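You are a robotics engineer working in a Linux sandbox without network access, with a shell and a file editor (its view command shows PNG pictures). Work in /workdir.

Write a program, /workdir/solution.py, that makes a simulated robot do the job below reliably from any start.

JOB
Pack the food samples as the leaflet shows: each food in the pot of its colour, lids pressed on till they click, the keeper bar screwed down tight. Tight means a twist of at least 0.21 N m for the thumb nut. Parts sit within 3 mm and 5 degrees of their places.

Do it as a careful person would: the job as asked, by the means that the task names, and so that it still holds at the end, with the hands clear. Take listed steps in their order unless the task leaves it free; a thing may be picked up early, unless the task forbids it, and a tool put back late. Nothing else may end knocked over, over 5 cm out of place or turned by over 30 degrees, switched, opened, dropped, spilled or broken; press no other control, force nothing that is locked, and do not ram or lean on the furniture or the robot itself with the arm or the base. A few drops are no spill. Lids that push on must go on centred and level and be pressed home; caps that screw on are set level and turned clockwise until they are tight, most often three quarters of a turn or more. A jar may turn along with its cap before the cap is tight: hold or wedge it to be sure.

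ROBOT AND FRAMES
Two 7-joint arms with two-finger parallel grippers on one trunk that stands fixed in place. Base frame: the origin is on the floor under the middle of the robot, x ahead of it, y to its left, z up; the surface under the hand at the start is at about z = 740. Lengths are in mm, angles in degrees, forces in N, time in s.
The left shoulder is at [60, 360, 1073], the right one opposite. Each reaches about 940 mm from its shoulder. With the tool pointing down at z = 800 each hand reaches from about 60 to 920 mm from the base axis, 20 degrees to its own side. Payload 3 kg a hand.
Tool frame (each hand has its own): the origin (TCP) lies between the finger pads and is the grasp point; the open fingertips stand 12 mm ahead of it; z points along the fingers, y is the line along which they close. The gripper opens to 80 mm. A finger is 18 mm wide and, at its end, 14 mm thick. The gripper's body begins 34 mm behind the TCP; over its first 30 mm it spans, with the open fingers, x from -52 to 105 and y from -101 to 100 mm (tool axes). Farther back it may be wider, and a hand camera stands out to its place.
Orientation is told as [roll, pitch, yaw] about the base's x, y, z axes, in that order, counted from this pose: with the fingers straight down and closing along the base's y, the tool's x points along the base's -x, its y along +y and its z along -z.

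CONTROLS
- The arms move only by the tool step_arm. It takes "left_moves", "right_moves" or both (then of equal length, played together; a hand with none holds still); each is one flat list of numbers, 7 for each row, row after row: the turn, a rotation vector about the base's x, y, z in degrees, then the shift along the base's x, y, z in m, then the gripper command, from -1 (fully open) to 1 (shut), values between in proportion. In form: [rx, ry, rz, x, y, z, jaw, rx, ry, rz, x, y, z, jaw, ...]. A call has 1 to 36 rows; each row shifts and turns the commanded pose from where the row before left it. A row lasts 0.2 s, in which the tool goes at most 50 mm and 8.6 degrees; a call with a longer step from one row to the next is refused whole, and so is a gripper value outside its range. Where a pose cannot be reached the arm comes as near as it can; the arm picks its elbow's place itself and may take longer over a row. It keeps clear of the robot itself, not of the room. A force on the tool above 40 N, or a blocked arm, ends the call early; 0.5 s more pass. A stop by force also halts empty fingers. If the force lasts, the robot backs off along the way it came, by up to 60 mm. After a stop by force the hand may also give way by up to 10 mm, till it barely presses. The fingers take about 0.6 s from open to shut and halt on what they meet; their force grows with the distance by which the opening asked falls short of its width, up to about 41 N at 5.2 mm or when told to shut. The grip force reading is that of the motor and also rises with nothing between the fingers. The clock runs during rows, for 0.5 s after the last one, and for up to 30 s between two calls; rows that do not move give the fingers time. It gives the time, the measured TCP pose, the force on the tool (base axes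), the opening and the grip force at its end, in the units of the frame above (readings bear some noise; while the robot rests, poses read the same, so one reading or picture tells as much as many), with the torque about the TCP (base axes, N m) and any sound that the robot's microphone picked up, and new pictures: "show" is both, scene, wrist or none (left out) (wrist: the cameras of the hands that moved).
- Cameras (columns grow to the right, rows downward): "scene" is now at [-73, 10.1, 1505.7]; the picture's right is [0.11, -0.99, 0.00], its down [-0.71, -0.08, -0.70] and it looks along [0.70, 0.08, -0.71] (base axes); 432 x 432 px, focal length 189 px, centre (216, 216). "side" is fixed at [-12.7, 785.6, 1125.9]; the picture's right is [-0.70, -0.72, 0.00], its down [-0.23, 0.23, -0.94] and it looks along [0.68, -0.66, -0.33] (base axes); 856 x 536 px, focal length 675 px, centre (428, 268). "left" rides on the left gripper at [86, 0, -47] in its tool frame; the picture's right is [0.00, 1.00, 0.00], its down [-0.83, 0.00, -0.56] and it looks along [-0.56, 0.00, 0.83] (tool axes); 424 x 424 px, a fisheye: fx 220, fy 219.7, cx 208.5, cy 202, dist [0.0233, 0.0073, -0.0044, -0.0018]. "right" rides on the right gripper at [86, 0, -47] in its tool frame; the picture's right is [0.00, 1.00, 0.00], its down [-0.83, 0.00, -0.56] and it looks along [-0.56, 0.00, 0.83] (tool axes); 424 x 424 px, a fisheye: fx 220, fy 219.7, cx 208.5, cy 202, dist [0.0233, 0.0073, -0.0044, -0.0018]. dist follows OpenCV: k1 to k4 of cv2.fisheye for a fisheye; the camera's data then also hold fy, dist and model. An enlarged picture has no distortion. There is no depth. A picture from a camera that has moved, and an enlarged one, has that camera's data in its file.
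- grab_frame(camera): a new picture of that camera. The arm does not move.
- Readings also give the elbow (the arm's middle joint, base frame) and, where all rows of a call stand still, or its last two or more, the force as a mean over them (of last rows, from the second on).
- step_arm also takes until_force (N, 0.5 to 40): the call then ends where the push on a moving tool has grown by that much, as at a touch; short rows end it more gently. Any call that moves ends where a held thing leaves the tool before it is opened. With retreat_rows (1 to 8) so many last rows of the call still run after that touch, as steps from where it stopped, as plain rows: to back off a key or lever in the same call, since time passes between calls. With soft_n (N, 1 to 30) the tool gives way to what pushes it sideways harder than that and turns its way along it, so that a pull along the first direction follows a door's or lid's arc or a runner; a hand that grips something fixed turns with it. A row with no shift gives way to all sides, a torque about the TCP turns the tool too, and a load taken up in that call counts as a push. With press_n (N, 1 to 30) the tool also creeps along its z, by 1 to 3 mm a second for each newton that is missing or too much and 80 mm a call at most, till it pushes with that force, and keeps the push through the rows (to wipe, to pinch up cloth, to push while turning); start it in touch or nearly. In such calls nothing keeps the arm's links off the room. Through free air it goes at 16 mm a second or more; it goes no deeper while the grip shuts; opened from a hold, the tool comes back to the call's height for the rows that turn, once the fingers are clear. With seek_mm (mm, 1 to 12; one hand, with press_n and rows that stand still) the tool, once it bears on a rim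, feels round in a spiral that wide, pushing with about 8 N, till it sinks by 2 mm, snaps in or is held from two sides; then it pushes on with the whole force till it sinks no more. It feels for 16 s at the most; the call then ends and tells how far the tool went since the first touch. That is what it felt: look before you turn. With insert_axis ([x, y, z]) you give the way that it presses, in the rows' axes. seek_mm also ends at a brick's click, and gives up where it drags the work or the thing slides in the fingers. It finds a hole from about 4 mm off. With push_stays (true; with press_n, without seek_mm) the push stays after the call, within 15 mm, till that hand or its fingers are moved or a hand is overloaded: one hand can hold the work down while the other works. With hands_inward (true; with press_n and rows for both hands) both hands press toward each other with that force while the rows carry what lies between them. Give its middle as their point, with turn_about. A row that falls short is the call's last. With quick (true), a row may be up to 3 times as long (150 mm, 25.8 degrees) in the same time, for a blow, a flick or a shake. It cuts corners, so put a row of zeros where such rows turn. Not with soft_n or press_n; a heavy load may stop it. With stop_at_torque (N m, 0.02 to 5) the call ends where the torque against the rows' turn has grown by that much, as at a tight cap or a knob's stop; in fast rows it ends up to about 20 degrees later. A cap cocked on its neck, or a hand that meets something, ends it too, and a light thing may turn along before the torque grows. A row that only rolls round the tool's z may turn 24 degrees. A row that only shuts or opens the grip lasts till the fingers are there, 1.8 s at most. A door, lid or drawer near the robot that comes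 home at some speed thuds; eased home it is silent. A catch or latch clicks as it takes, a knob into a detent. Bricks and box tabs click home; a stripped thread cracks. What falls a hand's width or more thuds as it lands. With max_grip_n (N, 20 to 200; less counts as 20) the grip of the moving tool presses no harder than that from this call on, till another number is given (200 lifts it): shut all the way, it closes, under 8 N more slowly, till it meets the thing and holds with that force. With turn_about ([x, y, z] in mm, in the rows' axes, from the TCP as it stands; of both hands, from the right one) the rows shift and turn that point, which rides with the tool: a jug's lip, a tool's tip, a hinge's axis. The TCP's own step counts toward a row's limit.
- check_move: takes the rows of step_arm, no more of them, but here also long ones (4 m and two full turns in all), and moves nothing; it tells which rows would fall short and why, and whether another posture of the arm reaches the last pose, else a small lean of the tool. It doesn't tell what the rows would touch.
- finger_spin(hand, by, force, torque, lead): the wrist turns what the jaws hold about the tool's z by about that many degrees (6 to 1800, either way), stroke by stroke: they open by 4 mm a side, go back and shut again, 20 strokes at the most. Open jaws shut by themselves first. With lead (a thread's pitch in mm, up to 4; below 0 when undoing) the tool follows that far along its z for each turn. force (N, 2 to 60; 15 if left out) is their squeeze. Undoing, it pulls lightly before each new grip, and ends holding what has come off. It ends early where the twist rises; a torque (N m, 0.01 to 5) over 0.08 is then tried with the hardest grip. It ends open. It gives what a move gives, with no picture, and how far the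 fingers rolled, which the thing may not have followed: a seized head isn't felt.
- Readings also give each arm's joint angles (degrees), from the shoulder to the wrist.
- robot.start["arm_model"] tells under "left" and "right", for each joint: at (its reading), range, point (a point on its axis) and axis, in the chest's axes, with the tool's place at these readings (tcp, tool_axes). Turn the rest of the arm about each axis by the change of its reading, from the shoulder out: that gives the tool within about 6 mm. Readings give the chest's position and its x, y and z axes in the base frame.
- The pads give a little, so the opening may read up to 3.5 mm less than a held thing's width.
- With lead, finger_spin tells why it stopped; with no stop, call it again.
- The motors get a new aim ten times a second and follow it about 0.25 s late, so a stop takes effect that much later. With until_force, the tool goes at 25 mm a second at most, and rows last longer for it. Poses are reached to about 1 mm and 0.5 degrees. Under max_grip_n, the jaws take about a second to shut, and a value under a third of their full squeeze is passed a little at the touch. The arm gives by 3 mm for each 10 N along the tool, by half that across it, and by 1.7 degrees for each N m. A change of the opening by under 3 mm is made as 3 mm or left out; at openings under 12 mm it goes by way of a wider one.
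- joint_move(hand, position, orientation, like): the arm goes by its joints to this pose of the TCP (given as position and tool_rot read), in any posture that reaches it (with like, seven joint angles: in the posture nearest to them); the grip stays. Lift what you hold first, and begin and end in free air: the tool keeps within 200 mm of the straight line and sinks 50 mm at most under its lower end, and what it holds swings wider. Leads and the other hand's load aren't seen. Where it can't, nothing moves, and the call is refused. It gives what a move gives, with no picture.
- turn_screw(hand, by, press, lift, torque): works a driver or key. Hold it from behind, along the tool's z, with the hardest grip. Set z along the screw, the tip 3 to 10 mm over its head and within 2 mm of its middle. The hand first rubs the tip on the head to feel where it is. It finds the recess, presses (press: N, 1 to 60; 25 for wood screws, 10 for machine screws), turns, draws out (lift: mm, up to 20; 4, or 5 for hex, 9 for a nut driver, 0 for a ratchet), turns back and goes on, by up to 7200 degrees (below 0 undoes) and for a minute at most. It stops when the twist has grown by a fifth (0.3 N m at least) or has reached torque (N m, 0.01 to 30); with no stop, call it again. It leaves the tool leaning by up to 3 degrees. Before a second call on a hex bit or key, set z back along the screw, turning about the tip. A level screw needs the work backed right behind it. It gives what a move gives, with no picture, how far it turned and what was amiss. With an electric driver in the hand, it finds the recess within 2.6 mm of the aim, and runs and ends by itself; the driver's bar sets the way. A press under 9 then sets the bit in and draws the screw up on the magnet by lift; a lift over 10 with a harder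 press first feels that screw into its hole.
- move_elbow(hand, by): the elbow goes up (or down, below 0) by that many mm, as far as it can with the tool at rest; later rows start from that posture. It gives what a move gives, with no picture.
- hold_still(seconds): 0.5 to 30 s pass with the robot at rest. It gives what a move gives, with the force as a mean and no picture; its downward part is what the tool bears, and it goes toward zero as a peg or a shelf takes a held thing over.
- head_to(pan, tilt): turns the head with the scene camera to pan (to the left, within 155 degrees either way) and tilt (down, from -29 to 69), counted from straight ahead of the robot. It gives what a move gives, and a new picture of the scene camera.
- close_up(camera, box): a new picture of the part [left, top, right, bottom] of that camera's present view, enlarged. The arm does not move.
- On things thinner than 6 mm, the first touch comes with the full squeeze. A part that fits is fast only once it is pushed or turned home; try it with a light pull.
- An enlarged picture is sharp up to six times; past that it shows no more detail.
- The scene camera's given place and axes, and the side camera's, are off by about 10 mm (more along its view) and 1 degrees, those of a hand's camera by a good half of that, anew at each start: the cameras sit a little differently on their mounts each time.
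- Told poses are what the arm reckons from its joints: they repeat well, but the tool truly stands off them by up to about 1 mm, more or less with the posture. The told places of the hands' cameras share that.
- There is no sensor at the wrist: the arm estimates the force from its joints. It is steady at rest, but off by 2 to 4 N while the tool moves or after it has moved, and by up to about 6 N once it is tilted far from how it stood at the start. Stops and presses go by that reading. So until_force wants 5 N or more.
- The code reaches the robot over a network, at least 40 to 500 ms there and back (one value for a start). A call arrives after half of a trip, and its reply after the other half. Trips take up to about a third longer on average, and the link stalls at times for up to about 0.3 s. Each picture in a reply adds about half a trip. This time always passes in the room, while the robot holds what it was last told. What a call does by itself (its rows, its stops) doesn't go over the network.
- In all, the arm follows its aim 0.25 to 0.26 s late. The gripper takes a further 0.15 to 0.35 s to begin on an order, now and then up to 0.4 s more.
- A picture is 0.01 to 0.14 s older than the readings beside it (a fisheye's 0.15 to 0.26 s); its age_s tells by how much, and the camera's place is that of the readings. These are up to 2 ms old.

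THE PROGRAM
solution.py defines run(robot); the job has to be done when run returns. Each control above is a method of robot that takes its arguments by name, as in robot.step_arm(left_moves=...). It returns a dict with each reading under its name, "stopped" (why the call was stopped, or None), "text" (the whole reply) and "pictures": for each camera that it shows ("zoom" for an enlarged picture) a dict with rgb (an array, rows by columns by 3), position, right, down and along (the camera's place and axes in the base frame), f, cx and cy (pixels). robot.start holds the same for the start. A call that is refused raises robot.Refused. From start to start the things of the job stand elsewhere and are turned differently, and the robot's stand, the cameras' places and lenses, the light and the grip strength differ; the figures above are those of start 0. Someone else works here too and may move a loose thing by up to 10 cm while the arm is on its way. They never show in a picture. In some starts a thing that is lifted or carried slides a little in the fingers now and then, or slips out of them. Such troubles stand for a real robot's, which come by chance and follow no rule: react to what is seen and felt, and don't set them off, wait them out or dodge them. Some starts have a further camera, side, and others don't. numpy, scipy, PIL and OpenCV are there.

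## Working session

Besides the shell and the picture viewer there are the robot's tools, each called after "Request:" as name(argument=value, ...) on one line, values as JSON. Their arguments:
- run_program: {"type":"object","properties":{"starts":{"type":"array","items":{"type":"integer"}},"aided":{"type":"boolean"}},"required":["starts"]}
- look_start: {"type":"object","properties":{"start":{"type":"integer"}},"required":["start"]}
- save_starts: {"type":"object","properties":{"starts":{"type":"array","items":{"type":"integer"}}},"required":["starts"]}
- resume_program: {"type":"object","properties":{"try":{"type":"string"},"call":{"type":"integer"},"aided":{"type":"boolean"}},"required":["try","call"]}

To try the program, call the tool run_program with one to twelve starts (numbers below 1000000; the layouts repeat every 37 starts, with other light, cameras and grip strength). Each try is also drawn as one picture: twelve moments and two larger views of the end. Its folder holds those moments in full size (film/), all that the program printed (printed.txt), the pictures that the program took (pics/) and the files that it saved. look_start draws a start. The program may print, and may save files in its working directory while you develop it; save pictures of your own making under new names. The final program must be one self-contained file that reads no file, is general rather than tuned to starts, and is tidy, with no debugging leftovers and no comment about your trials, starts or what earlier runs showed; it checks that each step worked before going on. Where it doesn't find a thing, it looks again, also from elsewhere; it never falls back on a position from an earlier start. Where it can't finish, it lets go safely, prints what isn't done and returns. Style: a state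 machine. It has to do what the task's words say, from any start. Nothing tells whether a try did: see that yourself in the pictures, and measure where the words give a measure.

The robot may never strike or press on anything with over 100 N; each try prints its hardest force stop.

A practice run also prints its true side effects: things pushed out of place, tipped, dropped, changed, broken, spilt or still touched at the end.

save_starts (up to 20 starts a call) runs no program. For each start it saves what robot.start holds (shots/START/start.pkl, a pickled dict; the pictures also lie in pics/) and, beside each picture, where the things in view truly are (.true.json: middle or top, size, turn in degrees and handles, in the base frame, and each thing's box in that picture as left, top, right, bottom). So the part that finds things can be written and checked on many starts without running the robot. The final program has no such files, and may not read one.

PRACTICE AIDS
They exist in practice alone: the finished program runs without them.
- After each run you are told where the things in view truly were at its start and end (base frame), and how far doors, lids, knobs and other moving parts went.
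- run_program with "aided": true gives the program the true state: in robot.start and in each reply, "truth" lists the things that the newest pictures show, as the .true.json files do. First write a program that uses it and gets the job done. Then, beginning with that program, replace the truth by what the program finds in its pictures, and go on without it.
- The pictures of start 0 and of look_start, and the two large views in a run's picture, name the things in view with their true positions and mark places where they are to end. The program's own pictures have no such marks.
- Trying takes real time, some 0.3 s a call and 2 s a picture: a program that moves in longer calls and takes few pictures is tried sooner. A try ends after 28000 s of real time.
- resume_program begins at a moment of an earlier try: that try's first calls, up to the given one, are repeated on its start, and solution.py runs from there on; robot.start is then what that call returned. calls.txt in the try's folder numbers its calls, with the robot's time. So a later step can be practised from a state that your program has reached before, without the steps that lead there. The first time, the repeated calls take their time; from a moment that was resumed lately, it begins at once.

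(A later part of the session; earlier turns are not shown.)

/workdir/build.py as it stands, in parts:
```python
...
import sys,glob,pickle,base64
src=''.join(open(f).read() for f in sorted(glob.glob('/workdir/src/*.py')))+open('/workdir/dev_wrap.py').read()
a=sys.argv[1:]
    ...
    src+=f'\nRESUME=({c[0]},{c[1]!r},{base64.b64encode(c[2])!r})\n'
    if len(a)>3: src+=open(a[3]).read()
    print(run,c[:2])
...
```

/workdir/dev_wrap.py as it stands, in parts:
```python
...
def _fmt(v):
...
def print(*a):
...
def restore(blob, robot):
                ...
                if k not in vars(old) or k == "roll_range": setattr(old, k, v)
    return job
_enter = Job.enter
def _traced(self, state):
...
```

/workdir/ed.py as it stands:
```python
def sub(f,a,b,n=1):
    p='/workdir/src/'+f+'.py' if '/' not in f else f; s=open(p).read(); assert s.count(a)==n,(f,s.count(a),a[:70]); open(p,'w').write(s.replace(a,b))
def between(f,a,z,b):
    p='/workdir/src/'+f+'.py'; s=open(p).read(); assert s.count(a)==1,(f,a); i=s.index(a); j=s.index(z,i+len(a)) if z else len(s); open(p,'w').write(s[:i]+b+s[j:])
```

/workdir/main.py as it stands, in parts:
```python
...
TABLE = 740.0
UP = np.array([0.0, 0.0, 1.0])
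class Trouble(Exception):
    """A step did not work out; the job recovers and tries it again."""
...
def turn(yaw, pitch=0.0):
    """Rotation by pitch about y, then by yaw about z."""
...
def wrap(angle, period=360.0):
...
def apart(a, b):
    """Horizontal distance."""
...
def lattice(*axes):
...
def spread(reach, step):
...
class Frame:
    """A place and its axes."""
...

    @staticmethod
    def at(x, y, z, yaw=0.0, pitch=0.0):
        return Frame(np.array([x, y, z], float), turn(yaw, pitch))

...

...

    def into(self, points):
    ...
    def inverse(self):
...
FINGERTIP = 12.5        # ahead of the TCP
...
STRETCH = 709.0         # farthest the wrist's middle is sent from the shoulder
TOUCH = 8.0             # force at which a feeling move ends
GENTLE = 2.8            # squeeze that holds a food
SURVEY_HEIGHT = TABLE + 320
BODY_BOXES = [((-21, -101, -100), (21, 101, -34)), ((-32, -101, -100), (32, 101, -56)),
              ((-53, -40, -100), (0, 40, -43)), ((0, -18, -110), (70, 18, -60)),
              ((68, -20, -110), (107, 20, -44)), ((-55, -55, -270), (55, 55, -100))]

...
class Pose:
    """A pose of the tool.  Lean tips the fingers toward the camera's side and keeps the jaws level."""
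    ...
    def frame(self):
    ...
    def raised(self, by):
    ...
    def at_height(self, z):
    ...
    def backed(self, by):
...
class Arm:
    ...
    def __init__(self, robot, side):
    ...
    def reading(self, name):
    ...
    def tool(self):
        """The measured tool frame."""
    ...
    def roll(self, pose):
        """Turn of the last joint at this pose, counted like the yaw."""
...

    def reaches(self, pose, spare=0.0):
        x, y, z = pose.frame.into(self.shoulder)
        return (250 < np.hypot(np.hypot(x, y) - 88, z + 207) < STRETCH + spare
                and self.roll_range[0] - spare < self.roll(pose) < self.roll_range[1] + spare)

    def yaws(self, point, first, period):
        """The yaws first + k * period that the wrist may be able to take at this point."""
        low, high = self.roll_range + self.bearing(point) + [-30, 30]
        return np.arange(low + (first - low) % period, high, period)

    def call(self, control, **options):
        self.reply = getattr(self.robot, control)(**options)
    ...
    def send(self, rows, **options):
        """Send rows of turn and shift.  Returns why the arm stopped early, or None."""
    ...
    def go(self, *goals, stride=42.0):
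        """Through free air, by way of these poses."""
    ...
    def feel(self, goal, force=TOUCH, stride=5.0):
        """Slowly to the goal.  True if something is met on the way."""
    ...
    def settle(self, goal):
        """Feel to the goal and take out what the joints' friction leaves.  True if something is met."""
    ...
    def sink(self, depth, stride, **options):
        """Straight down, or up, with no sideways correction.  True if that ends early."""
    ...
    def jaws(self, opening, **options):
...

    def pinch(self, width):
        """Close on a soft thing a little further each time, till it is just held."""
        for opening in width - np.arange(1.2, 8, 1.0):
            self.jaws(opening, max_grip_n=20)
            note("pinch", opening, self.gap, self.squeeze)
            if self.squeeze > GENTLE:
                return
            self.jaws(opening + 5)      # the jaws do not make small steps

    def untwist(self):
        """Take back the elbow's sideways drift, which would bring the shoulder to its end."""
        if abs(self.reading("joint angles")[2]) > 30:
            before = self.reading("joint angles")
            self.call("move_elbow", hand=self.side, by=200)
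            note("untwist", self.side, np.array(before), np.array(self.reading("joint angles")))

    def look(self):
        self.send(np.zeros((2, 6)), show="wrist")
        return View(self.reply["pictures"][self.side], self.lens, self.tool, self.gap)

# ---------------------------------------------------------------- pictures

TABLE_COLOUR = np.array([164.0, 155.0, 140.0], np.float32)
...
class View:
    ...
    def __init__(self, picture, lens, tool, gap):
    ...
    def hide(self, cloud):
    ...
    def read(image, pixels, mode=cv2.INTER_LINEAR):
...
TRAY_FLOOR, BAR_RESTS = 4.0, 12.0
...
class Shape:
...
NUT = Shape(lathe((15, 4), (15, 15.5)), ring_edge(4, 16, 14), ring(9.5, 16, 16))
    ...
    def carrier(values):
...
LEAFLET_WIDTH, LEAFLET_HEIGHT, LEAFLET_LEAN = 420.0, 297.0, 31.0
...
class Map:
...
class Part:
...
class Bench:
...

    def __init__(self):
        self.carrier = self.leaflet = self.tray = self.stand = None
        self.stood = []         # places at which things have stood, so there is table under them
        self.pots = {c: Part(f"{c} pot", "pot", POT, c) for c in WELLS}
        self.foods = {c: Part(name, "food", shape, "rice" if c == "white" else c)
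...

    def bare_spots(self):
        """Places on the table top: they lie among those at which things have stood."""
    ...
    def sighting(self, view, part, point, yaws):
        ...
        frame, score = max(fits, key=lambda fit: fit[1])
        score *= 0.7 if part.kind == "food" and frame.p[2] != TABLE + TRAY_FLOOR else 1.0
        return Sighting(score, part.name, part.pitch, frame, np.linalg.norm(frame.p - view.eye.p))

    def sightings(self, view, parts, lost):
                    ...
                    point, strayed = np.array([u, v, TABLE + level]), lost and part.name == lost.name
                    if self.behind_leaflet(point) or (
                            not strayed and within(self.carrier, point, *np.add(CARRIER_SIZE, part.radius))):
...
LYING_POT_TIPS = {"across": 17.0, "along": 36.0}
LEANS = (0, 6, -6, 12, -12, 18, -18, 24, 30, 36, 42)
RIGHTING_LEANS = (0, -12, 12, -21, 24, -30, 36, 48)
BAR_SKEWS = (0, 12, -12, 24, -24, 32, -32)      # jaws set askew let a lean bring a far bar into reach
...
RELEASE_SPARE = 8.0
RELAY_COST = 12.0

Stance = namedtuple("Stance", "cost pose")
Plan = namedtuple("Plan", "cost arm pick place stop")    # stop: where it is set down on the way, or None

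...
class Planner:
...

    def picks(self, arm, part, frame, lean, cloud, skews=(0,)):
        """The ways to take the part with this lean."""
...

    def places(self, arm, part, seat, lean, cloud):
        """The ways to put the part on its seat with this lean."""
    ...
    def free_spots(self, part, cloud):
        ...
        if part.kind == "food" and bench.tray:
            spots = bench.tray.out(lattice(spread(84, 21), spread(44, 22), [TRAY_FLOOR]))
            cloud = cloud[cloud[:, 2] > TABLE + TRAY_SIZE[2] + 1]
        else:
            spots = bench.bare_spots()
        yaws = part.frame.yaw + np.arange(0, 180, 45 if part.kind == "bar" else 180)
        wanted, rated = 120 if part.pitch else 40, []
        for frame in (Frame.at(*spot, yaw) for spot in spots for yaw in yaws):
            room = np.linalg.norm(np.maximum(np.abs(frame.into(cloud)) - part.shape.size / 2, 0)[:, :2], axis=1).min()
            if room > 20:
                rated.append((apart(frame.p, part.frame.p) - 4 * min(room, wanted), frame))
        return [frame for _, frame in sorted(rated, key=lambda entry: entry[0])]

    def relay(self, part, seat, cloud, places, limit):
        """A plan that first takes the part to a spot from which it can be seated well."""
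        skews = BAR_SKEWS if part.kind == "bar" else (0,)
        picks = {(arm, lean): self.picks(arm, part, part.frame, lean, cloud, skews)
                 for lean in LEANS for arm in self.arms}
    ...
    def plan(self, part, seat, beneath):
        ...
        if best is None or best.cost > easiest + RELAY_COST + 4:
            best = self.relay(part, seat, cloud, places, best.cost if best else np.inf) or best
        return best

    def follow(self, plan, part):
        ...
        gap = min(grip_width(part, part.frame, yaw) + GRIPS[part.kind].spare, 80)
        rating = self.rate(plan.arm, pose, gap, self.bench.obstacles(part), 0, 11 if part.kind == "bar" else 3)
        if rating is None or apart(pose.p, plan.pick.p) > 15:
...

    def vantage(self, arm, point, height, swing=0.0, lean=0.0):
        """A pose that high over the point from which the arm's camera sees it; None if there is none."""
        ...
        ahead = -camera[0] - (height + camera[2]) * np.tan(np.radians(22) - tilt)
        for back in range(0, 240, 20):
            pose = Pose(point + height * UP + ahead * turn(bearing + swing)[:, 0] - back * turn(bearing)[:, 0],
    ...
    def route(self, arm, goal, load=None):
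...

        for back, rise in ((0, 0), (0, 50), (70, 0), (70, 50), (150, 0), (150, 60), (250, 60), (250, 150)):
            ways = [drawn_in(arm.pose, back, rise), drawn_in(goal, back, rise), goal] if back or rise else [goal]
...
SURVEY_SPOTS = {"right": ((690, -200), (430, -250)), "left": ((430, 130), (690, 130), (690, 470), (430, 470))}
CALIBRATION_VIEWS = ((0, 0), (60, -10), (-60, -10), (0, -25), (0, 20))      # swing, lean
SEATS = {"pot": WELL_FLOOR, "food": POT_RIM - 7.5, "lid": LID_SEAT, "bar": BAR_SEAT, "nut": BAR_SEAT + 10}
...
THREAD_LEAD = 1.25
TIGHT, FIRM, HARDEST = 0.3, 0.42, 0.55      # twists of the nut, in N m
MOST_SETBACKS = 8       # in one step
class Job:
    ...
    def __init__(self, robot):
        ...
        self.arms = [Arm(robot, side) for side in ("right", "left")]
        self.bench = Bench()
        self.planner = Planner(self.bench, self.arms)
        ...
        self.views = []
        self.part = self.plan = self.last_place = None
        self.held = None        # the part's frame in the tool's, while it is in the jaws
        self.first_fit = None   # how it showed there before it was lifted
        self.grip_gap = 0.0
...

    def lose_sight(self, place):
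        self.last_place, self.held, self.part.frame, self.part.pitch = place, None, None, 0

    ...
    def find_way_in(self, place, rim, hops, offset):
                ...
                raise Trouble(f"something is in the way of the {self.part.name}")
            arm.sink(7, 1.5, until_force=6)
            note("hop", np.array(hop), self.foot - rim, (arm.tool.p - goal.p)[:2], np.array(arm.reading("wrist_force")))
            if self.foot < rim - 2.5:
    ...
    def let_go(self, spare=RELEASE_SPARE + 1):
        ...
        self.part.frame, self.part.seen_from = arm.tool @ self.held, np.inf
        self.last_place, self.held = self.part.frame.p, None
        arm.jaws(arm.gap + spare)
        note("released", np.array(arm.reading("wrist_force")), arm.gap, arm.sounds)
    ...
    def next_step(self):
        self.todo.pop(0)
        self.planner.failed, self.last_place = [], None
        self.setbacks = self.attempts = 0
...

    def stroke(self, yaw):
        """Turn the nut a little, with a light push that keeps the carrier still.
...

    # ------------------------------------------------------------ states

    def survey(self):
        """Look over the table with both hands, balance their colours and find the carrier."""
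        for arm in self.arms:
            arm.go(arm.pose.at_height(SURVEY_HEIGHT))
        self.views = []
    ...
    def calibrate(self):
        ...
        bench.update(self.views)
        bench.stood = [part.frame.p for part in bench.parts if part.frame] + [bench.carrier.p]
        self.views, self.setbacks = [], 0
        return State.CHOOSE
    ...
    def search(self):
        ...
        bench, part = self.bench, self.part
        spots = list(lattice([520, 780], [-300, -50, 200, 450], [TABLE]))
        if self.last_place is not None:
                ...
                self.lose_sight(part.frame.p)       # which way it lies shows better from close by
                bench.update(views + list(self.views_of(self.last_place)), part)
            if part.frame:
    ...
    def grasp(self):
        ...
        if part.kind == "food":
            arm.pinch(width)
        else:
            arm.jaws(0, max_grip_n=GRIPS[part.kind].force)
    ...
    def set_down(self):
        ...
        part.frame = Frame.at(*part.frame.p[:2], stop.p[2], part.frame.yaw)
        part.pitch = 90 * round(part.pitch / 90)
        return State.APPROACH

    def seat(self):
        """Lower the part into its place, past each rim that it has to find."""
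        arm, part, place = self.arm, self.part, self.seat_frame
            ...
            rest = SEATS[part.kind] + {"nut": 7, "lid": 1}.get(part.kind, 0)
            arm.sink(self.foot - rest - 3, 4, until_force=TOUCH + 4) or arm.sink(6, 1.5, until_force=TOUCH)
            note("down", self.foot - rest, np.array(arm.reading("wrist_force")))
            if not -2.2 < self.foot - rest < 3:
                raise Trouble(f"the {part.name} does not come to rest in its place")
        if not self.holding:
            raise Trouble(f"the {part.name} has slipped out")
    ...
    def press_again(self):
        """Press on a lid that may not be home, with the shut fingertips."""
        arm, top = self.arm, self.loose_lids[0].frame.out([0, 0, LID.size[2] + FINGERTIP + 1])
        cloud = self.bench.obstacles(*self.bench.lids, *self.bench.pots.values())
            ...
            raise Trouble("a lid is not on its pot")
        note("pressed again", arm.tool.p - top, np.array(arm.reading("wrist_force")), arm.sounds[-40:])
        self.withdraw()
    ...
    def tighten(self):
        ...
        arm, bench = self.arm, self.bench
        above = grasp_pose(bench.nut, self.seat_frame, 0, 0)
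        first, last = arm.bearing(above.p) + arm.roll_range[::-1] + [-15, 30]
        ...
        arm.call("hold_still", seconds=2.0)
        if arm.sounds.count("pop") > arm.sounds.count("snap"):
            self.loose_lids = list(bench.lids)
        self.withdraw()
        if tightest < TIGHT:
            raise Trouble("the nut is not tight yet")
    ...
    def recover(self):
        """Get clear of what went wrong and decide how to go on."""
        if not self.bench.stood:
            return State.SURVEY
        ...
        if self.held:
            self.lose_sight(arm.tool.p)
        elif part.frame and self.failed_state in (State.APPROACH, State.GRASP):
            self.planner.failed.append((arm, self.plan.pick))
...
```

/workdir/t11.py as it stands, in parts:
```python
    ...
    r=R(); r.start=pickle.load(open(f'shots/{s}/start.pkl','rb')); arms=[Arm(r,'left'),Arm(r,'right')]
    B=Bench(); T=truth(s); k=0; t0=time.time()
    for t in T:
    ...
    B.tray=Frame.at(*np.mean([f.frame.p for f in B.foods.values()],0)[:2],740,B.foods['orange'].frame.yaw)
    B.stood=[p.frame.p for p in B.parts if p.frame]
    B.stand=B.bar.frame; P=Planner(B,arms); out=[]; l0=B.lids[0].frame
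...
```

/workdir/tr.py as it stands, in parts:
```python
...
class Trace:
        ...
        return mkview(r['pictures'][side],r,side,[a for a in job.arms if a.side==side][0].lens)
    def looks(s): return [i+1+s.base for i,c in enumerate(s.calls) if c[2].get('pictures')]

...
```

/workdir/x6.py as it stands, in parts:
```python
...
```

```bash
cd /workdir && python3 - <<'E'
from ed import *
# ---- arm
sub('b_arm','''GENTLE = 2.8            # squeeze that holds a food
''','''GENTLE = 2.8            # squeeze that holds a food
SOFT_GRIPS = (0.865, 0.79, 0.7)     # openings for a food, as shares of its width
UPPER_ARM, FOREARM = 326.6, 392.8
USUAL_POSTURE = [0.0, 10.0, 0.0, 110.0, 0.0, 60.0, 0.0]
''')
between('b_arm','    def reaches(self, pose, spare=0.0):','    def yaws(','''    def reaches(self, pose, spare=0.0):
        """Whether the pose keeps clear of the joints' ends, and of a straight wrist, which could flip."""
        x, y, z = pose.frame.into(self.shoulder)
        out, back = np.hypot(x, y) - 88, -z - 207       # the shoulder as seen from the wrist's middle
        span = np.hypot(out, back)
        elbow = np.arccos(min((span ** 2 + FOREARM ** 2 - UPPER_ARM ** 2) / (2 * FOREARM * span), 1.0))
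        bend = np.degrees(np.arctan2(out, back) - elbow) - 12
        return (250 < span < STRETCH + spare and bend > min(abs(pose.lean), 15) - 10 - spare
                and self.roll_range[0] - spare < self.roll(pose) < self.roll_range[1] + spare)

''')
between('b_arm','    def pinch(self, width):','    def look(self):','''    def pinch(self, width):
        """Close on a soft thing in one go, to somewhat under its width; further only if that gives no hold."""
        for share in SOFT_GRIPS:
            self.jaws(share * width, max_grip_n=20)
            note("pinch", share * width, self.gap, self.squeeze)
            if self.squeeze > GENTLE:
                return
            self.jaws(width + 8)

    def untwist(self):
        """Take back a flip of the wrist or a sideways drift of the elbow, which bring joints to their ends."""
        joints = self.reading("joint angles")
        if abs(joints[4]) > 110 or joints[5] < -12:
            bearing = self.bearing(self.tool.p)
            x, y, _ = self.shoulder + 500 * turn(bearing)[:, 0]
            self.call("joint_move", hand=self.side, position=[x, y, SURVEY_HEIGHT],
                      orientation=[0.0, 0.0, bearing], like=USUAL_POSTURE)
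            note("unflip", np.array(joints), np.array(self.reading("joint angles")))
        elif abs(joints[2]) > 30:
            self.call("move_elbow", hand=self.side, by=200)

''')
# ---- bench
sub('e_bench','''    def __init__(self):
        self.carrier = self.leaflet = self.tray = self.stand = None
        self.stood = []         # places at which things have stood, so there is table under them
''','''    def __init__(self, shoulders):
        self.shoulders = shoulders
        self.carrier = self.leaflet = self.tray = self.stand = None
        self.spots = []         # places on the table top
''')
between('e_bench','    def bare_spots(self):','    @staticmethod\n    def likeness','''    def find_spots(self, views):
        """Note where there is table top: among the things, and where it shows beside or behind them."""
        things = np.array([part.frame.p for part in self.parts if part.frame] + [self.carrier.p], np.float32)
        region = cv2.convexHull(things[:, :2].copy())
        bare = WORK_AREA.mean(bare_table(views)[0], 72, lambda x, y: np.hypot(x, y) < 72)
        self.spots = []
        for spot, share in zip(WORK_AREA.points(TABLE)[::8, ::8].reshape(-1, 3), bare[::8, ::8].ravel()):
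            depth = cv2.pointPolygonTest(region, (spot[0], spot[1]), True)
            shown = share > 0.98 and depth > -200 and spot[0] > things[:, 0].min() + 40
            if (depth >= 0 or shown) and self.open_to_arms(spot):
                self.spots.append(spot)

    def open_to_arms(self, point):
        """Whether a part could lie here: within reach, and not behind the leaflet."""
        hidden = self.leaflet and within(self.leaflet @ Frame.at(400, 0, 0), point, 800, LEAFLET_WIDTH)
        return not hidden and min(apart(point, shoulder) for shoulder in self.shoulders) < 915

''')
sub('e_bench','''                    if self.behind_leaflet(point) or (''','''                    if not self.open_to_arms(point) or (''')
sub('e_bench','''        score *= 0.7 if part.kind == "food" and frame.p[2] != TABLE + TRAY_FLOOR else 1.0
''','''        if part.kind == "food":     # most likely it stands upright on its tray
            score *= (1.0 if frame.p[2] == TABLE + TRAY_FLOOR else 0.7) * (0.8 if part.pitch else 1.0)
''')
# ---- planner
sub('f_plan','LEANS = (0, 6, -6, 12, -12, 18, -18, 24, 30, 36, 42)\nRIGHT','LEANS = (0, 6, -6, 12, -12, 18, -18, 24, -24, 30, 36, 42)\nRIGHT')
between('f_plan','    def picks(self, arm,','    def places(','''    def picks(self, arm, part, frame, lean, cloud, skews=(0,), spare=0.0):
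        """The ways to take the part with this lean.  With spare, the arm may go nearer to its limits."""
        period = {"bar": 180}.get(part.kind, 90 if part.shape.period else 15)
        stances = []
        for yaw in (yaw for skew in skews for yaw in arm.yaws(frame.p, frame.yaw + skew, period)):
            pose, width = grasp_pose(part, frame, yaw, lean), grip_width(part, frame, yaw)
            cost = self.rate(arm, pose, min(width + GRIPS[part.kind].spare, 80), cloud, 0.3, spare)
            if cost is not None:
                askew = (2.0 if part.kind == "bar" else 0.6) * abs(width - 2 * part.radius)
                stances.append(Stance(cost + askew, pose))
        return stances

''')
sub('f_plan','spots = bench.bare_spots()','spots = bench.spots')
sub('f_plan','''        wanted, rated = 120 if part.pitch else 40, []''','''        (wanted, weight), rated = (110, 10) if part.pitch else (40, 4), []''')
sub('f_plan','- 4 * min(room, wanted)','- weight * min(room, wanted)')
sub('f_plan','''    def relay(self, part, seat, cloud, places, limit):''','''    def relay(self, part, seat, cloud, places, limit=np.inf, spare=0.0):''')
sub('f_plan','''        skews = BAR_SKEWS if part.kind == "bar" else (0,)
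        picks = {(arm, lean): self.picks(arm, part, part.frame, lean, cloud, skews)''','''        skews = BAR_SKEWS if part.kind == "bar" else (0,) if part.shape.period else (0, 5, 10)
        picks = {(arm, lean): self.picks(arm, part, part.frame, lean, cloud, skews, spare)''')
sub('f_plan','''best.cost if best else np.inf) or best
        return best''','''best.cost if best else np.inf) or best
        return best or self.relay(part, seat, cloud, places, spare=8.0)''')
sub('f_plan',', 0, 11 if part.kind == "bar" else 3)',', 0, 10.5)')
sub('f_plan','for back in range(0, 240, 20):','for back in (*range(0, 240, 20), -20, -40, -60):')
sub('f_plan','''        for back, rise in ((0, 0), (0, 50), (70, 0), (70, 50), (150, 0), (150, 60), (250, 60), (250, 150)):''','''        for back, rise in DETOURS:''')
sub('f_plan','''RELAY_COST = 12.0
''','''RELAY_COST = 12.0
DETOURS = ((0, 0), (0, 50), (70, 0), (70, 50), (-80, 0), (-80, 50), (150, 0), (150, 60), (-160, 50),
           (250, 60), (250, 150))       # by how much a way is drawn in toward the shoulder, and raised
''')
# ---- job
sub('g_job','self.bench = Bench()','self.bench = Bench([arm.shoulder for arm in self.arms])')
sub('g_job','''        self.part = self.plan = self.last_place = None
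''','''        self.part = self.plan = None
        self.last_places = []   # where the part may be, if it is out of sight
''')
sub('g_job','''    def lose_sight(self, place):
        self.last_place, self.held, self.part.frame, self.part.pitch = place, None, None, 0''','''    def lose_sight(self, *places):
        self.last_places, self.held, self.part.frame, self.part.pitch = list(places), None, None, 0''')
sub('g_job','''        self.last_place, self.held = self.part.frame.p, None
''','''        self.held = None
''')
sub('g_job','self.planner.failed, self.last_place = [], None','self.planner.failed, self.last_places = [], []')
sub('g_job','''        bench.stood = [part.frame.p for part in bench.parts if part.frame] + [bench.carrier.p]
''','''        bench.find_spots(self.views)
''')
sub('g_job','if not self.bench.stood:','if not self.bench.spots:')
between('g_job','        spots = list(lattice([520, 780]','        for arm in self.arms:\n            arm.opening = 80.0','''        likely = self.last_places + ([bench.tray.p] if part.kind == "food" and bench.tray else [])
        spots = likely + sorted(filter(bench.open_to_arms, SEARCH_SPOTS),
                                key=lambda spot: min((apart(spot, place) for place in likely), default=0))
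''')
sub('g_job','list(self.views_of(self.last_place))','list(self.views_of(self.last_places[0]))')
sub('g_job','''CALIBRATION_VIEWS =''','''SEARCH_SPOTS = lattice([430, 630, 830], [-400, -150, 100, 350, 600], [TABLE])
CALIBRATION_VIEWS =''')
sub('g_job','''            self.lose_sight(arm.tool.p)
''','''            self.lose_sight(arm.tool.p, *[self.plan.pick.p] * (apart(arm.tool.p, self.plan.pick.p) > 60))
''')
sub('g_job','''            arm.pinch(width)
''','''            arm.pinch(2 * part.radius)
''')
sub('g_job','''        part.pitch = 90 * round(part.pitch / 90)
        return State.APPROACH''','''        part.pitch = 90 * round(part.pitch / 90)
        if part.pitch == 90:            # it may roll
            self.lose_sight(stop.p)
            return State.SEARCH
        return State.APPROACH''')
sub('g_job','''            arm.sink(7, 1.5, until_force=6)
            note("hop"''','''            if not arm.sink(7, 1.5, until_force=6) and self.foot > rim - 3:
                arm.sink(3, 1.5, until_force=6)
            note("hop"''')
sub('g_job','''            arm.sink(self.foot - rest - 3, 4, until_force=TOUCH + 4) or arm.sink(6, 1.5, until_force=TOUCH)
''','''            arm.sink(self.foot - rest - 3, 4, until_force=TOUCH + 4)
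            for _ in range(3):
                if self.foot - rest > 1.5 and arm.reading("wrist_force")[2] < TOUCH:
                    arm.sink(self.foot - rest + 3, 1.5, until_force=TOUCH)
''')
between('g_job','    def stroke(self, yaw):','    # ------------------------------------------------------------ states','''    def stroke(self, height):
        """Turn the nut a little, with a light push that keeps the carrier still.

        Returns the twist that it took, and whether the pads have slid on it.
        """
        arm = self.arm
        if arm.settle(Pose(np.array([*self.bench.carrier.p[:2], height]), arm.pose.yaw)):
            raise Trouble("something is in the way to the thumb nut")
        slack, twists = arm.twist, []
        arm.jaws(0, max_grip_n=200)
        if abs(arm.gap - self.grip_gap) > 4:
            raise Trouble("the jaws do not hold the thumb nut")
        gripped_at = arm.pose.p[2]
        arm.sink(6, 3)
        while len(twists) < 10 and max(twists, default=slack) < slack + HARDEST:
            arm.send([np.array([0, 0, -2.5, 0, 0, 0])])
            twists.append(arm.twist)
        slid = gripped_at - arm.pose.p[2] > 1.4
        note("stroke", arm.pose.yaw, np.array(twists) - slack, gripped_at - arm.pose.p[2], arm.reading("wrist_force")[2], arm.sounds.count("pop"), arm.sounds.count("snap"))
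        arm.jaws(44)
        twist = np.mean(sorted(twists)[-3:]) - (slack + arm.twist) / 2
        arm.sink(-6, 6)
        return twist, slid

''')
between('g_job','        above = grasp_pose(bench.nut','        if arm.sounds.count("pop")','''        grasp = grasp_pose(bench.nut, self.seat_frame, 0, 0).raised(3)
        first, last = arm.bearing(grasp.p) + arm.roll_range[::-1] + [-15, 30]
        arm.opening, arm.sounds = 44.0, ""
        if apart(arm.pose.p, grasp.p) > 5 or arm.pose.p[2] > grasp.p[2] + 15:
            self.travel(arm, Pose(grasp.p + 60 * UP, first))
        arm.go(Pose(grasp.p, first).at_height(max(arm.pose.p[2], grasp.p[2]) + 2))
        if arm.feel(Pose(grasp.p, first - 6)):
            raise Trouble("something is in the way to the thumb nut")
        at_stop, tightest = False, 0.0
        while not at_stop and arm.pose.yaw > last:
            before = bench.carrier
            twist, slid = self.stroke(grasp.p[2])
            view = arm.look()
            view.hide(self.seat_frame.out(NUT.hull))
            turned_along = bench.locate_carrier(view) and wrap(before.yaw - bench.carrier.yaw) > 4
            at_stop, tightest = twist > (TIGHT if slid or turned_along else FIRM), max(tightest, twist)
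            note("twist", twist, slid, turned_along)
            if turned_along and not at_stop:
                break
        self.withdraw()
        arm.call("hold_still", seconds=3.0)
''')
sub('g_job','''            self.loose_lids = list(bench.lids)
        self.withdraw()
        if tightest < TIGHT:''','''            self.loose_lids = list(bench.lids)
        if not at_stop and tightest < (TIGHT + FIRM) / 2:''')
sub('g_job','TIGHT, FIRM, HARDEST = 0.3, 0.42, 0.55','TIGHT, FIRM, HARDEST = 0.3, 0.46, 0.6')
between('g_job','        arm, top = self.arm, self.loose_lids[0]','        note("pressed again"','''        self.plan = self.planner.pressing(self.loose_lids[0])
        if self.plan is None:
            raise Trouble("a lid cannot be reached")
        arm, touch = self.arm, self.plan.place
        arm.opening = 0.0
        self.travel(arm, touch.raised(50))
        if arm.feel(touch.raised(8)) or not arm.sink(40, 1.5, until_force=28) or arm.tool.p[2] < touch.p[2] - 6:
            raise Trouble("a lid is not on its pot")
''')
sub('g_job','arm.tool.p - top,','arm.tool.p - touch.p,')
sub('g_job','''        note("pressed again", arm.tool.p - touch.p, np.array(arm.reading("wrist_force")), arm.sounds[-40:])
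''','''        note("pressed again", arm.tool.p - touch.p, np.array(arm.reading("wrist_force")), arm.sounds[-40:])
        arm.sink(-0.6 * arm.reading("wrist_force")[2], 4)
''')
sub('f_plan','''    def vantage(''','''    def pressing(self, lid):
        """A plan whose pose sets the shut fingertips on the middle of a seated lid; None if there is none."""
        cloud = self.bench.obstacles(*self.bench.lids, *self.bench.pots.values())
        top, plans = lid.frame.p + (lid.height + 1) * UP, []
        for arm, lean in ((arm, lean) for arm in self.arms for lean in LEANS[:8]):
            for yaw in arm.yaws(top, 0, 15):
                pose = Pose(top, yaw, lean).backed(FINGERTIP).raised(9 * abs(np.sin(np.radians(lean))))
                cost = self.rate(arm, pose, 0, cloud, 1.0)
                if cost is not None:
                    plans.append(Plan(cost + 0.01 * apart(arm.pose.p, top), arm, pose, pose, None))
        return min(plans, key=lambda plan: plan.cost, default=None)

    def vantage(''')
E
grep -n "down " runs/034_start4[79]/log.txt | grep -v "set down" | awk '{print $4}' | tr '\n' ' '; grep -n -A12 "PRESS_AGAIN" runs/034_start48/log.txt | head -30 | cut -c1-160
```

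```text
0.00 5.20 0.49 0.30 0.10 -0.00 0.00 0.70 0.10 0.88 -0.20 0.30 0.00 0.00 0.41 0.20 0.10 0.10 0.00 0.30 0.00 0.10 0.20 0.10 -0.10 0.00 0.30 -0.00 0.50 538:[689] PRESS_AGAIN  t=1259
539-   [692] << step_arm stopped in row 22 (right hand): the force on the tool changed by as much as was asked; the commanded pose now lies on the row's line, a
540-   [692] pressed again [ 0.07  1.08 -0.1 ] [ 0.3 -0.6  2.3] rd: snap, snap, snapheard: pop, pop, pop
541-   [693] << step_arm None heard: snap, snap, snap
542-[694] CHOOSE  t=1272
543:[694] PRESS_AGAIN  t=1272
544-   [697] << step_arm None heard: pop, pop, pop, pop
545-   [697] !! press_again: a lid is not on its pot
546-[697] RECOVER  t=1281
547-   [699] << step_arm None heard: snap, snap, snap, snap
548-[699] CHOOSE  t=1284
549:[699] PRESS_AGAIN  t=1284
550-   [702] << step_arm stopped in row 22 (right hand): the force on the tool changed by as much as was asked; the commanded pose now lies on the row's line, a
551-   [702] pressed again [ 0.52  0.67 -0.2 ] [0.1 0.4 2.3] ap, snap, snap, snapheard: pop, pop, pop
552-   [703] << step_arm None heard: snap, snap, snap
553-[704] CHOOSE  t=1295
554:[704] PRESS_AGAIN  t=1295
555-   [704] !! press_again: a lid cannot be reached
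556-[704] RECOVER  t=1295
557-[704] CHOOSE  t=1295
558:[704] PRESS_AGAIN  t=1295
559-   [704] !! press_again: a lid cannot be reached
560-[704] RECOVER  t=1295
561-[704] CHOOSE  t=1295
562:[704] PRESS_AGAIN  t=1295
563-   [704] !! press_again: a lid cannot be reached
564-[704] RECOVER  t=1295
565-[704] CHOOSE  t=1295
566:[704] PRESS_AGAIN  t=1295
567-   [704] !! press_again: a lid cannot be reached
```

```bash
cd /workdir && python3 - <<'E'
from ed import *
sub('g_job','''        arm.sink(-0.6 * arm.reading("wrist_force")[2], 4)
''','')
sub('g_job','''if self.foot - rest > 1.5 and arm.reading("wrist_force")[2] < TOUCH:''','''if self.foot - rest > 1.5:''')
sub('/workdir/dev_wrap.py','''    return job
_enter''','''    if not vars(job.bench).get("spots") and "_SPOTS" in globals(): job.bench.spots = [np.array(s) for s in _SPOTS]
    if "shoulders" not in vars(job.bench): job.bench.shoulders = [a.shoulder for a in job.arms]
    return job
_enter''')
sub('/workdir/build.py','''    if len(a)>3''','''    if a[0].startswith('034'):
        from tr import *
        src=''.join(open(f).read() for f in sorted(glob.glob('/workdir/src/*.py')))+open('/workdir/dev_wrap.py').read()+f'\\nRESUME=({c[0]},{c[1]!r},{base64.b64encode(c[2])!r})\\n'
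        src+='_SPOTS=%r\\n'%[[float(x) for x in s] for s in Trace(a[0]).spots()]
    if len(a)>3''')
sub('/workdir/tr.py','''    def looks(s)''','''    def spots(s):
        n=[n for n,st,_ in s.snaps if st=='CHOOSE'][0]; j=s.job(n,'CHOOSE'); j.bench.find_spots([s.view(k,j) for k in s.looks()[:6]]); return j.bench.spots
    def looks(s)''')
sub('/workdir/t11.py','B=Bench();','B=Bench([a.shoulder for a in arms]);')
sub('/workdir/t11.py','B.stood=[p.frame.p for p in B.parts if p.frame]','hull=cv2.convexHull(np.array([p.frame.p[:2] for p in B.parts if p.frame],np.float32)); B.spots=[s for s in lattice(np.arange(300,950,32),np.arange(-500,750,32),[740]) if cv2.pointPolygonTest(hull,(s[0],s[1]),False)>=0]')
E
cat > t26.py <<'E'
from tr import *
for run,n,st in (('034_start45',527,'APPROACH'),('034_start64',62,'APPROACH'),('034_start64',81,'APPROACH'),('034_start55',330,'APPROACH'),('034_start55',534,'APPROACH')):
    T=Trace(run); j=T.job(n,st); j.bench.spots=T.spots(); p=j.part; t0=time.time(); print(run,n,p.name,p.pitch,p.frame.p,len(j.bench.spots))
    for k in range(4):
        pl=j.planner.plan(p,j.seat_frame,j.beneath)
        if pl is None: print('   NONE'); break
        print('  ',pl.arm.side,'%.1f'%pl.cost,main._fmt(pl.pick),main._fmt(pl.place),pl.stop and pl.stop.p,'%.0fs'%(time.time()-t0))
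        if not pl.stop: break
        held=pl.pick.frame.inverse()@p.frame
        if p.pitch: p.pitch,held=turned_over(p,held,pl.place.lean)
        F=pl.place.frame@held; p.pitch=90*round(p.pitch/90); p.frame=Frame.at(*pl.stop.p,F.yaw)
    if '55' in run:
        for a in j.arms:
            class A(type(a)): pose=property(lambda s:s.rest)
            a.__class__=A
        print('   route',[main._fmt(w) for w in j.planner.route(pl.arm,pl.pick.backed(100)) or []])
E
python3 t26.py; (BAR=1 python3 t11.py > t11bar.txt 2>&1 &) ; sleep 1
```

```text
034_start45 527 lid 0 [929.68 358.43 740.  ] 323
   left 44.7 <[926. 359. 758.] y-195 l30> <[792. 276. 758.] y-135 l30> [794. 278. 740.] 3s
   left 0.5 <[794. 278. 755.] y-30 l0> <[619.  76. 798.] y-31 l0> None 5s
034_start64 62 orange pot 90 [606.51 445.11 740.  ] 310
   left 95.1 <[607. 445. 788.] y66 l0> <[538. 758. 788.] y-54 l0> [538. 758. 740.] 0s
   left 48.0 <[537. 757. 771.] y36 l-12> <[538. 763. 775.] y96 l48> [538. 758. 740.] 0s
   left 0.9 <[538. 758. 782.] y-24 l0> <[732. 101. 789.] y-26 l0> None 1s
034_start64 81 orange pot 90 [569.1  501.47 740.  ] 310
   left 95.3 <[569. 501. 788.] y96 l0> <[474. 726. 788.] y126 l0> [474. 726. 740.] 0s
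   left 48.1 <[473. 725. 771.] y36 l-12> <[479. 726. 775.] y6 l48> [474. 726. 740.] 0s
   left 0.6 <[474. 726. 782.] y6 l0> <[732. 101. 789.] y-16 l0> None 1s
034_start55 330 lid 0 [355.41 125.69 740.  ] 459
   left 0.5 <[355. 126. 755.] y-15 l0> <[611. 106. 798.] y-22 l0> None 4s
   route ['<[ 442.  670. 1060.] y0 l0>', '<[418.  76. 855.] y-15 l0>', '<[355. 126. 855.] y-15 l0>']
034_start55 534 thumb nut 0 [332.27 -89.41 740.  ] 459
   right 0.5 <[332. -89. 756.] y45 l0> <[554. 183. 822.] y48 l0> None 0s
   route ['<[ 442. -670. 1060.] y0 l0>', '<[389. -33. 856.] y45 l0>', '<[332. -89. 856.] y45 l0>']
```

```bash
cd /workdir && python3 - <<'E'
from ed import *
between('e_bench','    def find_spots(self, views):','    def open_to_arms','''    def find_spots(self, views):
        """Note where there is table top: among the things, and where it shows beside or behind them."""
        def depth(mask):
            return cv2.distanceTransform(np.pad(mask, 1).astype(np.uint8), cv2.DIST_L2, 5)[1:-1, 1:-1] * WORK_AREA.step

        things = np.array([part.frame.p for part in self.parts if part.frame] + [self.carrier.p])
        points = WORK_AREA.points(TABLE)
        corners = ((things - points[0, 0])[:, 1::-1] / WORK_AREA.step).astype(np.int32)
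        among = cv2.fillConvexPoly(np.zeros(points.shape[:2], np.uint8), cv2.convexHull(corners), 1)
        outside = cv2.distanceTransform(1 - among, cv2.DIST_L2, 5) * WORK_AREA.step
        shown = bare_table(views)[0] & (outside < 300) & (points[..., 0] > things[:, 0].min())
        margins = depth((outside < 30) | shown)
        self.spots = [(spot, margin) for spot, margin in zip(points[::8, ::8].reshape(-1, 3), margins[::8, ::8].ravel())
                      if margin > 30 and self.open_to_arms(spot)]

''')
sub('e_bench','self.spots = []         # places on the table top','self.spots = []         # places on the table top, each with how far it is known to reach round them')
sub('f_plan','''            spots = bench.tray.out(lattice(spread(84, 21), spread(44, 22), [TRAY_FLOOR]))''','''            spots = [(spot, np.inf) for spot in bench.tray.out(lattice(spread(84, 21), spread(44, 22), [TRAY_FLOOR]))]''')
sub('f_plan','''        for frame in (Frame.at(*spot, yaw) for spot in spots for yaw in yaws):
            room = np.linalg.norm(np.maximum(np.abs(frame.into(cloud)) - part.shape.size / 2, 0)[:, :2], axis=1).min()
''','''        for frame, margin in ((Frame.at(*spot, yaw), margin) for spot, margin in spots for yaw in yaws):
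            gaps = np.maximum(np.abs(frame.into(cloud)) - part.shape.size / 2, 0)
            room = min(np.hypot(gaps[:, 0], gaps[:, 1]).min(), margin - 10)
''')
sub('/workdir/dev_wrap.py','[np.array(s) for s in _SPOTS]','[(np.array(s[:3]), s[3]) for s in _SPOTS]')
sub('/workdir/build.py','[[float(x) for x in s] for s in Trace(a[0]).spots()]','[[float(x) for x in (*s,m)] for s,m in Trace(a[0]).spots()]')
sub('/workdir/t11.py','B.spots=[s for s in','B.spots=[(s,50) for s in')
E
python3 t26.py; cat t11bar.txt | awk -F'|' '{print $1 $4}' | tr '\n' ';'
```

```text
034_start45 527 lid 0 [929.68 358.43 740.  ] 436
   left 44.7 <[926. 359. 758.] y-195 l30> <[792. 276. 758.] y-135 l30> [794. 278. 740.] 3s
   left 0.5 <[794. 278. 755.] y-30 l0> <[619.  76. 798.] y-31 l0> None 5s
034_start64 62 orange pot 90 [606.51 445.11 740.  ] 454
   left 95.1 <[607. 445. 788.] y66 l0> <[538. 726. 788.] y-54 l0> [538. 726. 740.] 0s
   left 48.0 <[537. 725. 771.] y36 l-12> <[538. 731. 775.] y96 l48> [538. 726. 740.] 0s
   left 0.9 <[538. 726. 782.] y-24 l0> <[732. 101. 789.] y-26 l0> None 1s
034_start64 81 orange pot 90 [569.1  501.47 740.  ] 454
   left 95.3 <[569. 501. 788.] y96 l0> <[538. 726. 788.] y126 l0> [538. 726. 740.] 0s
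   left 48.0 <[537. 725. 771.] y36 l-12> <[538. 731. 775.] y96 l48> [538. 726. 740.] 0s
   left 0.6 <[538. 726. 782.] y6 l0> <[732. 101. 789.] y-16 l0> None 1s
034_start55 330 lid 0 [355.41 125.69 740.  ] 574
   left 0.5 <[355. 126. 755.] y-15 l0> <[611. 106. 798.] y-22 l0> None 4s
   route ['<[ 442.  670. 1060.] y0 l0>', '<[418.  76. 855.] y-15 l0>', '<[355. 126. 855.] y-15 l0>']
034_start55 534 thumb nut 0 [332.27 -89.41 740.  ] 574
   right 0.5 <[332. -89. 756.] y45 l0> <[554. 183. 822.] y48 l0> None 0s
   route ['<[ 442. -670. 1060.] y0 l0>', '<[389. -33. 856.] y45 l0>', '<[332. -89. 856.] y45 l0>']
0 r(0)  0s;1 r(0)[588.  44.]-105>l(0)  1s;2 r(0)  0s;3 r-12(-12)[524. 268.]-81>l(0)  1s;4 r(0)  0s;5 r(0)  0s;6 r(0)  0s;7 r(0)  0s;8 r(0)  0s;9 r(0)  0s;10 r(0)  0s;11 r(0)  0s;12 r(0)  0s;13 r(0)  0s;14 r(0)  0s;15 r(0)  0s;16 r(0)  0s;17 r(0)  0s;18 l(0)  0s;19 r(0)  0s;20 r(0)  0s;21 r(0)  0s;22 r(0)  0s;23 r(0)  0s;24 r42(-32)[588. 300.]1>l(0)  1s;25 r(0)  0s;26 r-6(0)  0s;27 r(0)[492. 140.]-81>l(0)  1s;28 r(0)  0s;29 r(0)  0s;30 r(0)  0s;31 r-6(0)  0s;32 r(0)  0s;33 l(0)  0s;34 r-6(0)  0s;35 r-12(-12)[588. 268.]45>l(0)  1s;36 r(0)  0s;
```

```bash
cd /workdir && python3 build.py 034_start64 50 CHOOSE x6.py
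```

```text
<function run at 0x7faa26142480> (50, 'CHOOSE')
```

Request:
resume_program(try="runs/034_start64", call=50)

```text
start 64: the program ran to its end; ended at 335 s after 91 calls; force stops 0; side effects: none; picture: runs/038_start64/film.png
truly, at the start (base frame, mm): sample carrier middle [680.0, 180.0, 782.0], turned -86.0 degrees; white sample pot middle [470.0, 395.0, 762.0], turned -153.0 degrees; rice ball middle [541.0, -200.0, 756.0], turned -75.0 degrees; brown sample pot middle [656.0, 481.0, 762.0], turned 130.0 degrees; chicken bite middle [609.0, -127.0, 755.0], turned -61.0 degrees; orange sample pot middle [543.0, 472.0, 762.0], turned 97.0 degrees; carrot round middle [537.0, -56.0, 755.0], turned -89.0 degrees; yellow sample pot middle [534.0, 573.0, 762.0], turned -69.0 degrees; small corn round middle [539.0, -128.0, 754.0], turned -82.0 degrees; green sample pot middle [764.0, 377.0, 762.0], turned 161.0 degrees; chayote cube middle [607.0, -54.0, 755.0], turned -68.0 degrees; red sample pot middle [821.0, 594.0, 762.0], turned -139.0 degrees; watermelon cube middle [610.0, -198.0, 755.0], turned -54.0 degrees; keeper bar middle [739.0, -140.0, 757.0], turned -81.0 degrees; pot lid middle [434.0, 517.0, 747.0], turned 1.0 degrees; pot lid middle [486.0, 249.0, 747.0], turned 11.0 degrees
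truly, at the end (base frame, mm): sample carrier middle [680.0, 180.0, 782.0], turned -86.0 degrees; white sample pot middle [470.0, 395.0, 762.0], turned -153.0 degrees; rice ball middle [541.0, -200.0, 756.0], turned -75.0 degrees; brown sample pot middle [656.0, 481.0, 762.0], turned 130.0 degrees; chicken bite middle [609.0, -127.0, 755.0], turned -61.0 degrees; orange sample pot middle [731.0, 101.0, 769.0], turned -13.0 degrees; carrot round middle [537.0, -56.0, 755.0], turned -89.0 degrees; yellow sample pot middle [534.0, 573.0, 762.0], turned -69.0 degrees; small corn round middle [539.0, -128.0, 754.0], turned -82.0 degrees; green sample pot middle [764.0, 377.0, 762.0], turned 161.0 degrees; chayote cube middle [607.0, -54.0, 755.0], turned -68.0 degrees; red sample pot middle [821.0, 594.0, 762.0], turned -139.0 degrees; watermelon cube middle [610.0, -198.0, 755.0], turned -54.0 degrees; keeper bar middle [739.0, -140.0, 757.0], turned -81.0 degrees; pot lid middle [434.0, 517.0, 747.0], turned 1.0 degrees; pot lid middle [486.0, 249.0, 747.0], turned 11.0 degrees
```

```bash
cd /workdir && grep "plan \|!!\|set down" runs/038_start64/log.txt | cut -c1-150; python3 build.py 034_start61 663 TIGHTEN
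```

```text
   [77] plan orange pot 90 left 95.07 <[605. 445. 788.] y66 l0> <[538. 726. 788.] y-54 l0> [538. 726. 740.]
   [91] set down -0.20 [ 1.2 -1.   3.1]
   [100] plan orange pot 90 left 48.03 <[534. 732. 771.] y36 l-12> <[538. 731. 775.] y96 l48> [538. 726. 740.]
   [114] set down -0.55 [ 1.2 -1.4  4.4]
   [117] plan orange pot 0 left 1.19 <[538. 726. 782.] y36 l0> <[732. 101. 789.] y-16 l0> None
   [119] plan orange pot 0 left 0.65 <[540. 742. 782.] y30 l0> <[732. 101. 789.] y-6 l0> None
<function run at 0x7f369fa16480> (663, 'TIGHTEN')
```

Request:
resume_program(try="runs/034_start61", call=663)

```text
start 61: the program ran to its end; ended at 1519 s after 95 calls; force stops 0; side effects: keep food5 broken; picture: runs/039_start61/film.png
truly, at the start (base frame, mm): sample carrier middle [755.0, 85.0, 782.0], turned -94.0 degrees; white sample pot middle [760.0, 313.0, 762.0], turned 55.0 degrees; rice ball middle [621.0, -327.0, 756.0], turned -74.0 degrees; brown sample pot middle [844.0, 327.0, 762.0], turned 26.0 degrees; chicken bite middle [688.0, -252.0, 755.0], turned -60.0 degrees; orange sample pot middle [918.0, 520.0, 762.0], turned 139.0 degrees; carrot round middle [616.0, -183.0, 755.0], turned -88.0 degrees; yellow sample pot middle [580.0, 449.0, 762.0], turned 134.0 degrees; small corn round middle [619.0, -254.0, 754.0], turned -81.0 degrees; green sample pot middle [800.0, 548.0, 762.0], turned 148.0 degrees; chayote cube middle [686.0, -180.0, 755.0], turned -67.0 degrees; red sample pot middle [719.0, 459.0, 762.0], turned 110.0 degrees; watermelon cube middle [691.0, -324.0, 755.0], turned -53.0 degrees; keeper bar middle [905.0, -200.0, 757.0], turned -89.0 degrees; pot lid middle [582.0, 545.0, 747.0], turned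 -60.0 degrees; pot lid middle [557.0, 291.0, 747.0], turned 87.0 degrees
truly, at the end (base frame, mm): sample carrier middle [755.0, 85.0, 782.0], turned -94.0 degrees; white sample pot middle [807.0, 163.0, 770.0], turned 81.0 degrees; rice ball middle [804.0, 167.0, 764.0], turned -124.0 degrees; brown sample pot middle [800.0, 81.0, 769.0], turned 17.0 degrees; chicken bite middle [801.0, 83.0, 762.0], turned -54.0 degrees; orange sample pot middle [793.0, -1.0, 769.0], turned -171.0 degrees; carrot round middle [791.0, -5.0, 762.0], turned -82.0 degrees; yellow sample pot middle [716.0, 170.0, 770.0], turned 115.0 degrees; small corn round middle [713.0, 168.0, 762.0], turned -60.0 degrees; green sample pot middle [709.0, 89.0, 770.0], turned 133.0 degrees; chayote cube middle [707.0, 89.0, 762.0], turned -94.0 degrees; red sample pot middle [703.0, 6.0, 769.0], turned 92.0 degrees; watermelon cube middle [703.0, 6.0, 762.0], turned -4.0 degrees; keeper bar middle [754.0, 84.0, 801.0], turned 85.0 degrees; pot lid middle [716.0, 170.0, 790.0], turned -64.0 degrees; pot lid middle [709.0, 89.0, 790.0], turned 77.0 degrees
```

```bash
cd /workdir && grep "stroke\|twist\|!!\|inspect" runs/039_start61/log.txt | grep -v "<<" | cut -c1-170; python3 build.py
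```

```text
   [679] stroke 37.60 [0.14 0.11 0.07 0.01 0.13 0.04 0.08 0.06 0.08 0.11] 0.20 8.40 0 0
   [682] twist 0.12 False False
   [697] stroke 12.70 [0.12 0.07 0.08 0.07 0.09 0.16 0.2  0.27 0.28 0.2 ] 0.10 8.40 0 0
   [700] twist 0.20 False False
   [715] stroke -12.00 [0.19 0.01 0.14 0.22 0.23 0.23 0.01 0.16 0.15 0.08] 0.20 10.50 0 0
   [718] twist 0.27 False False
   [731] stroke -36.80 [0.2  0.17 0.22 0.16 0.29 0.38 0.36 0.43 0.31 0.43] 0.20 10.10 0 0
   [734] twist 0.34 False False
   [749] stroke -61.80 [0.28 0.31 0.33 0.24 0.36 0.46 0.46 0.4  0.35 0.21] 1.10 5.90 6 4
   [752] twist 0.46 False False
   [757] inspect lid 0.59 0.9 lid 0.62 1.7 lid 0.73 0.2 lid 0.71 2.0 lid 0.56 0.9 lid 0.80 0.5 bar 0.82 0.6 nut 0.86 0.5
```

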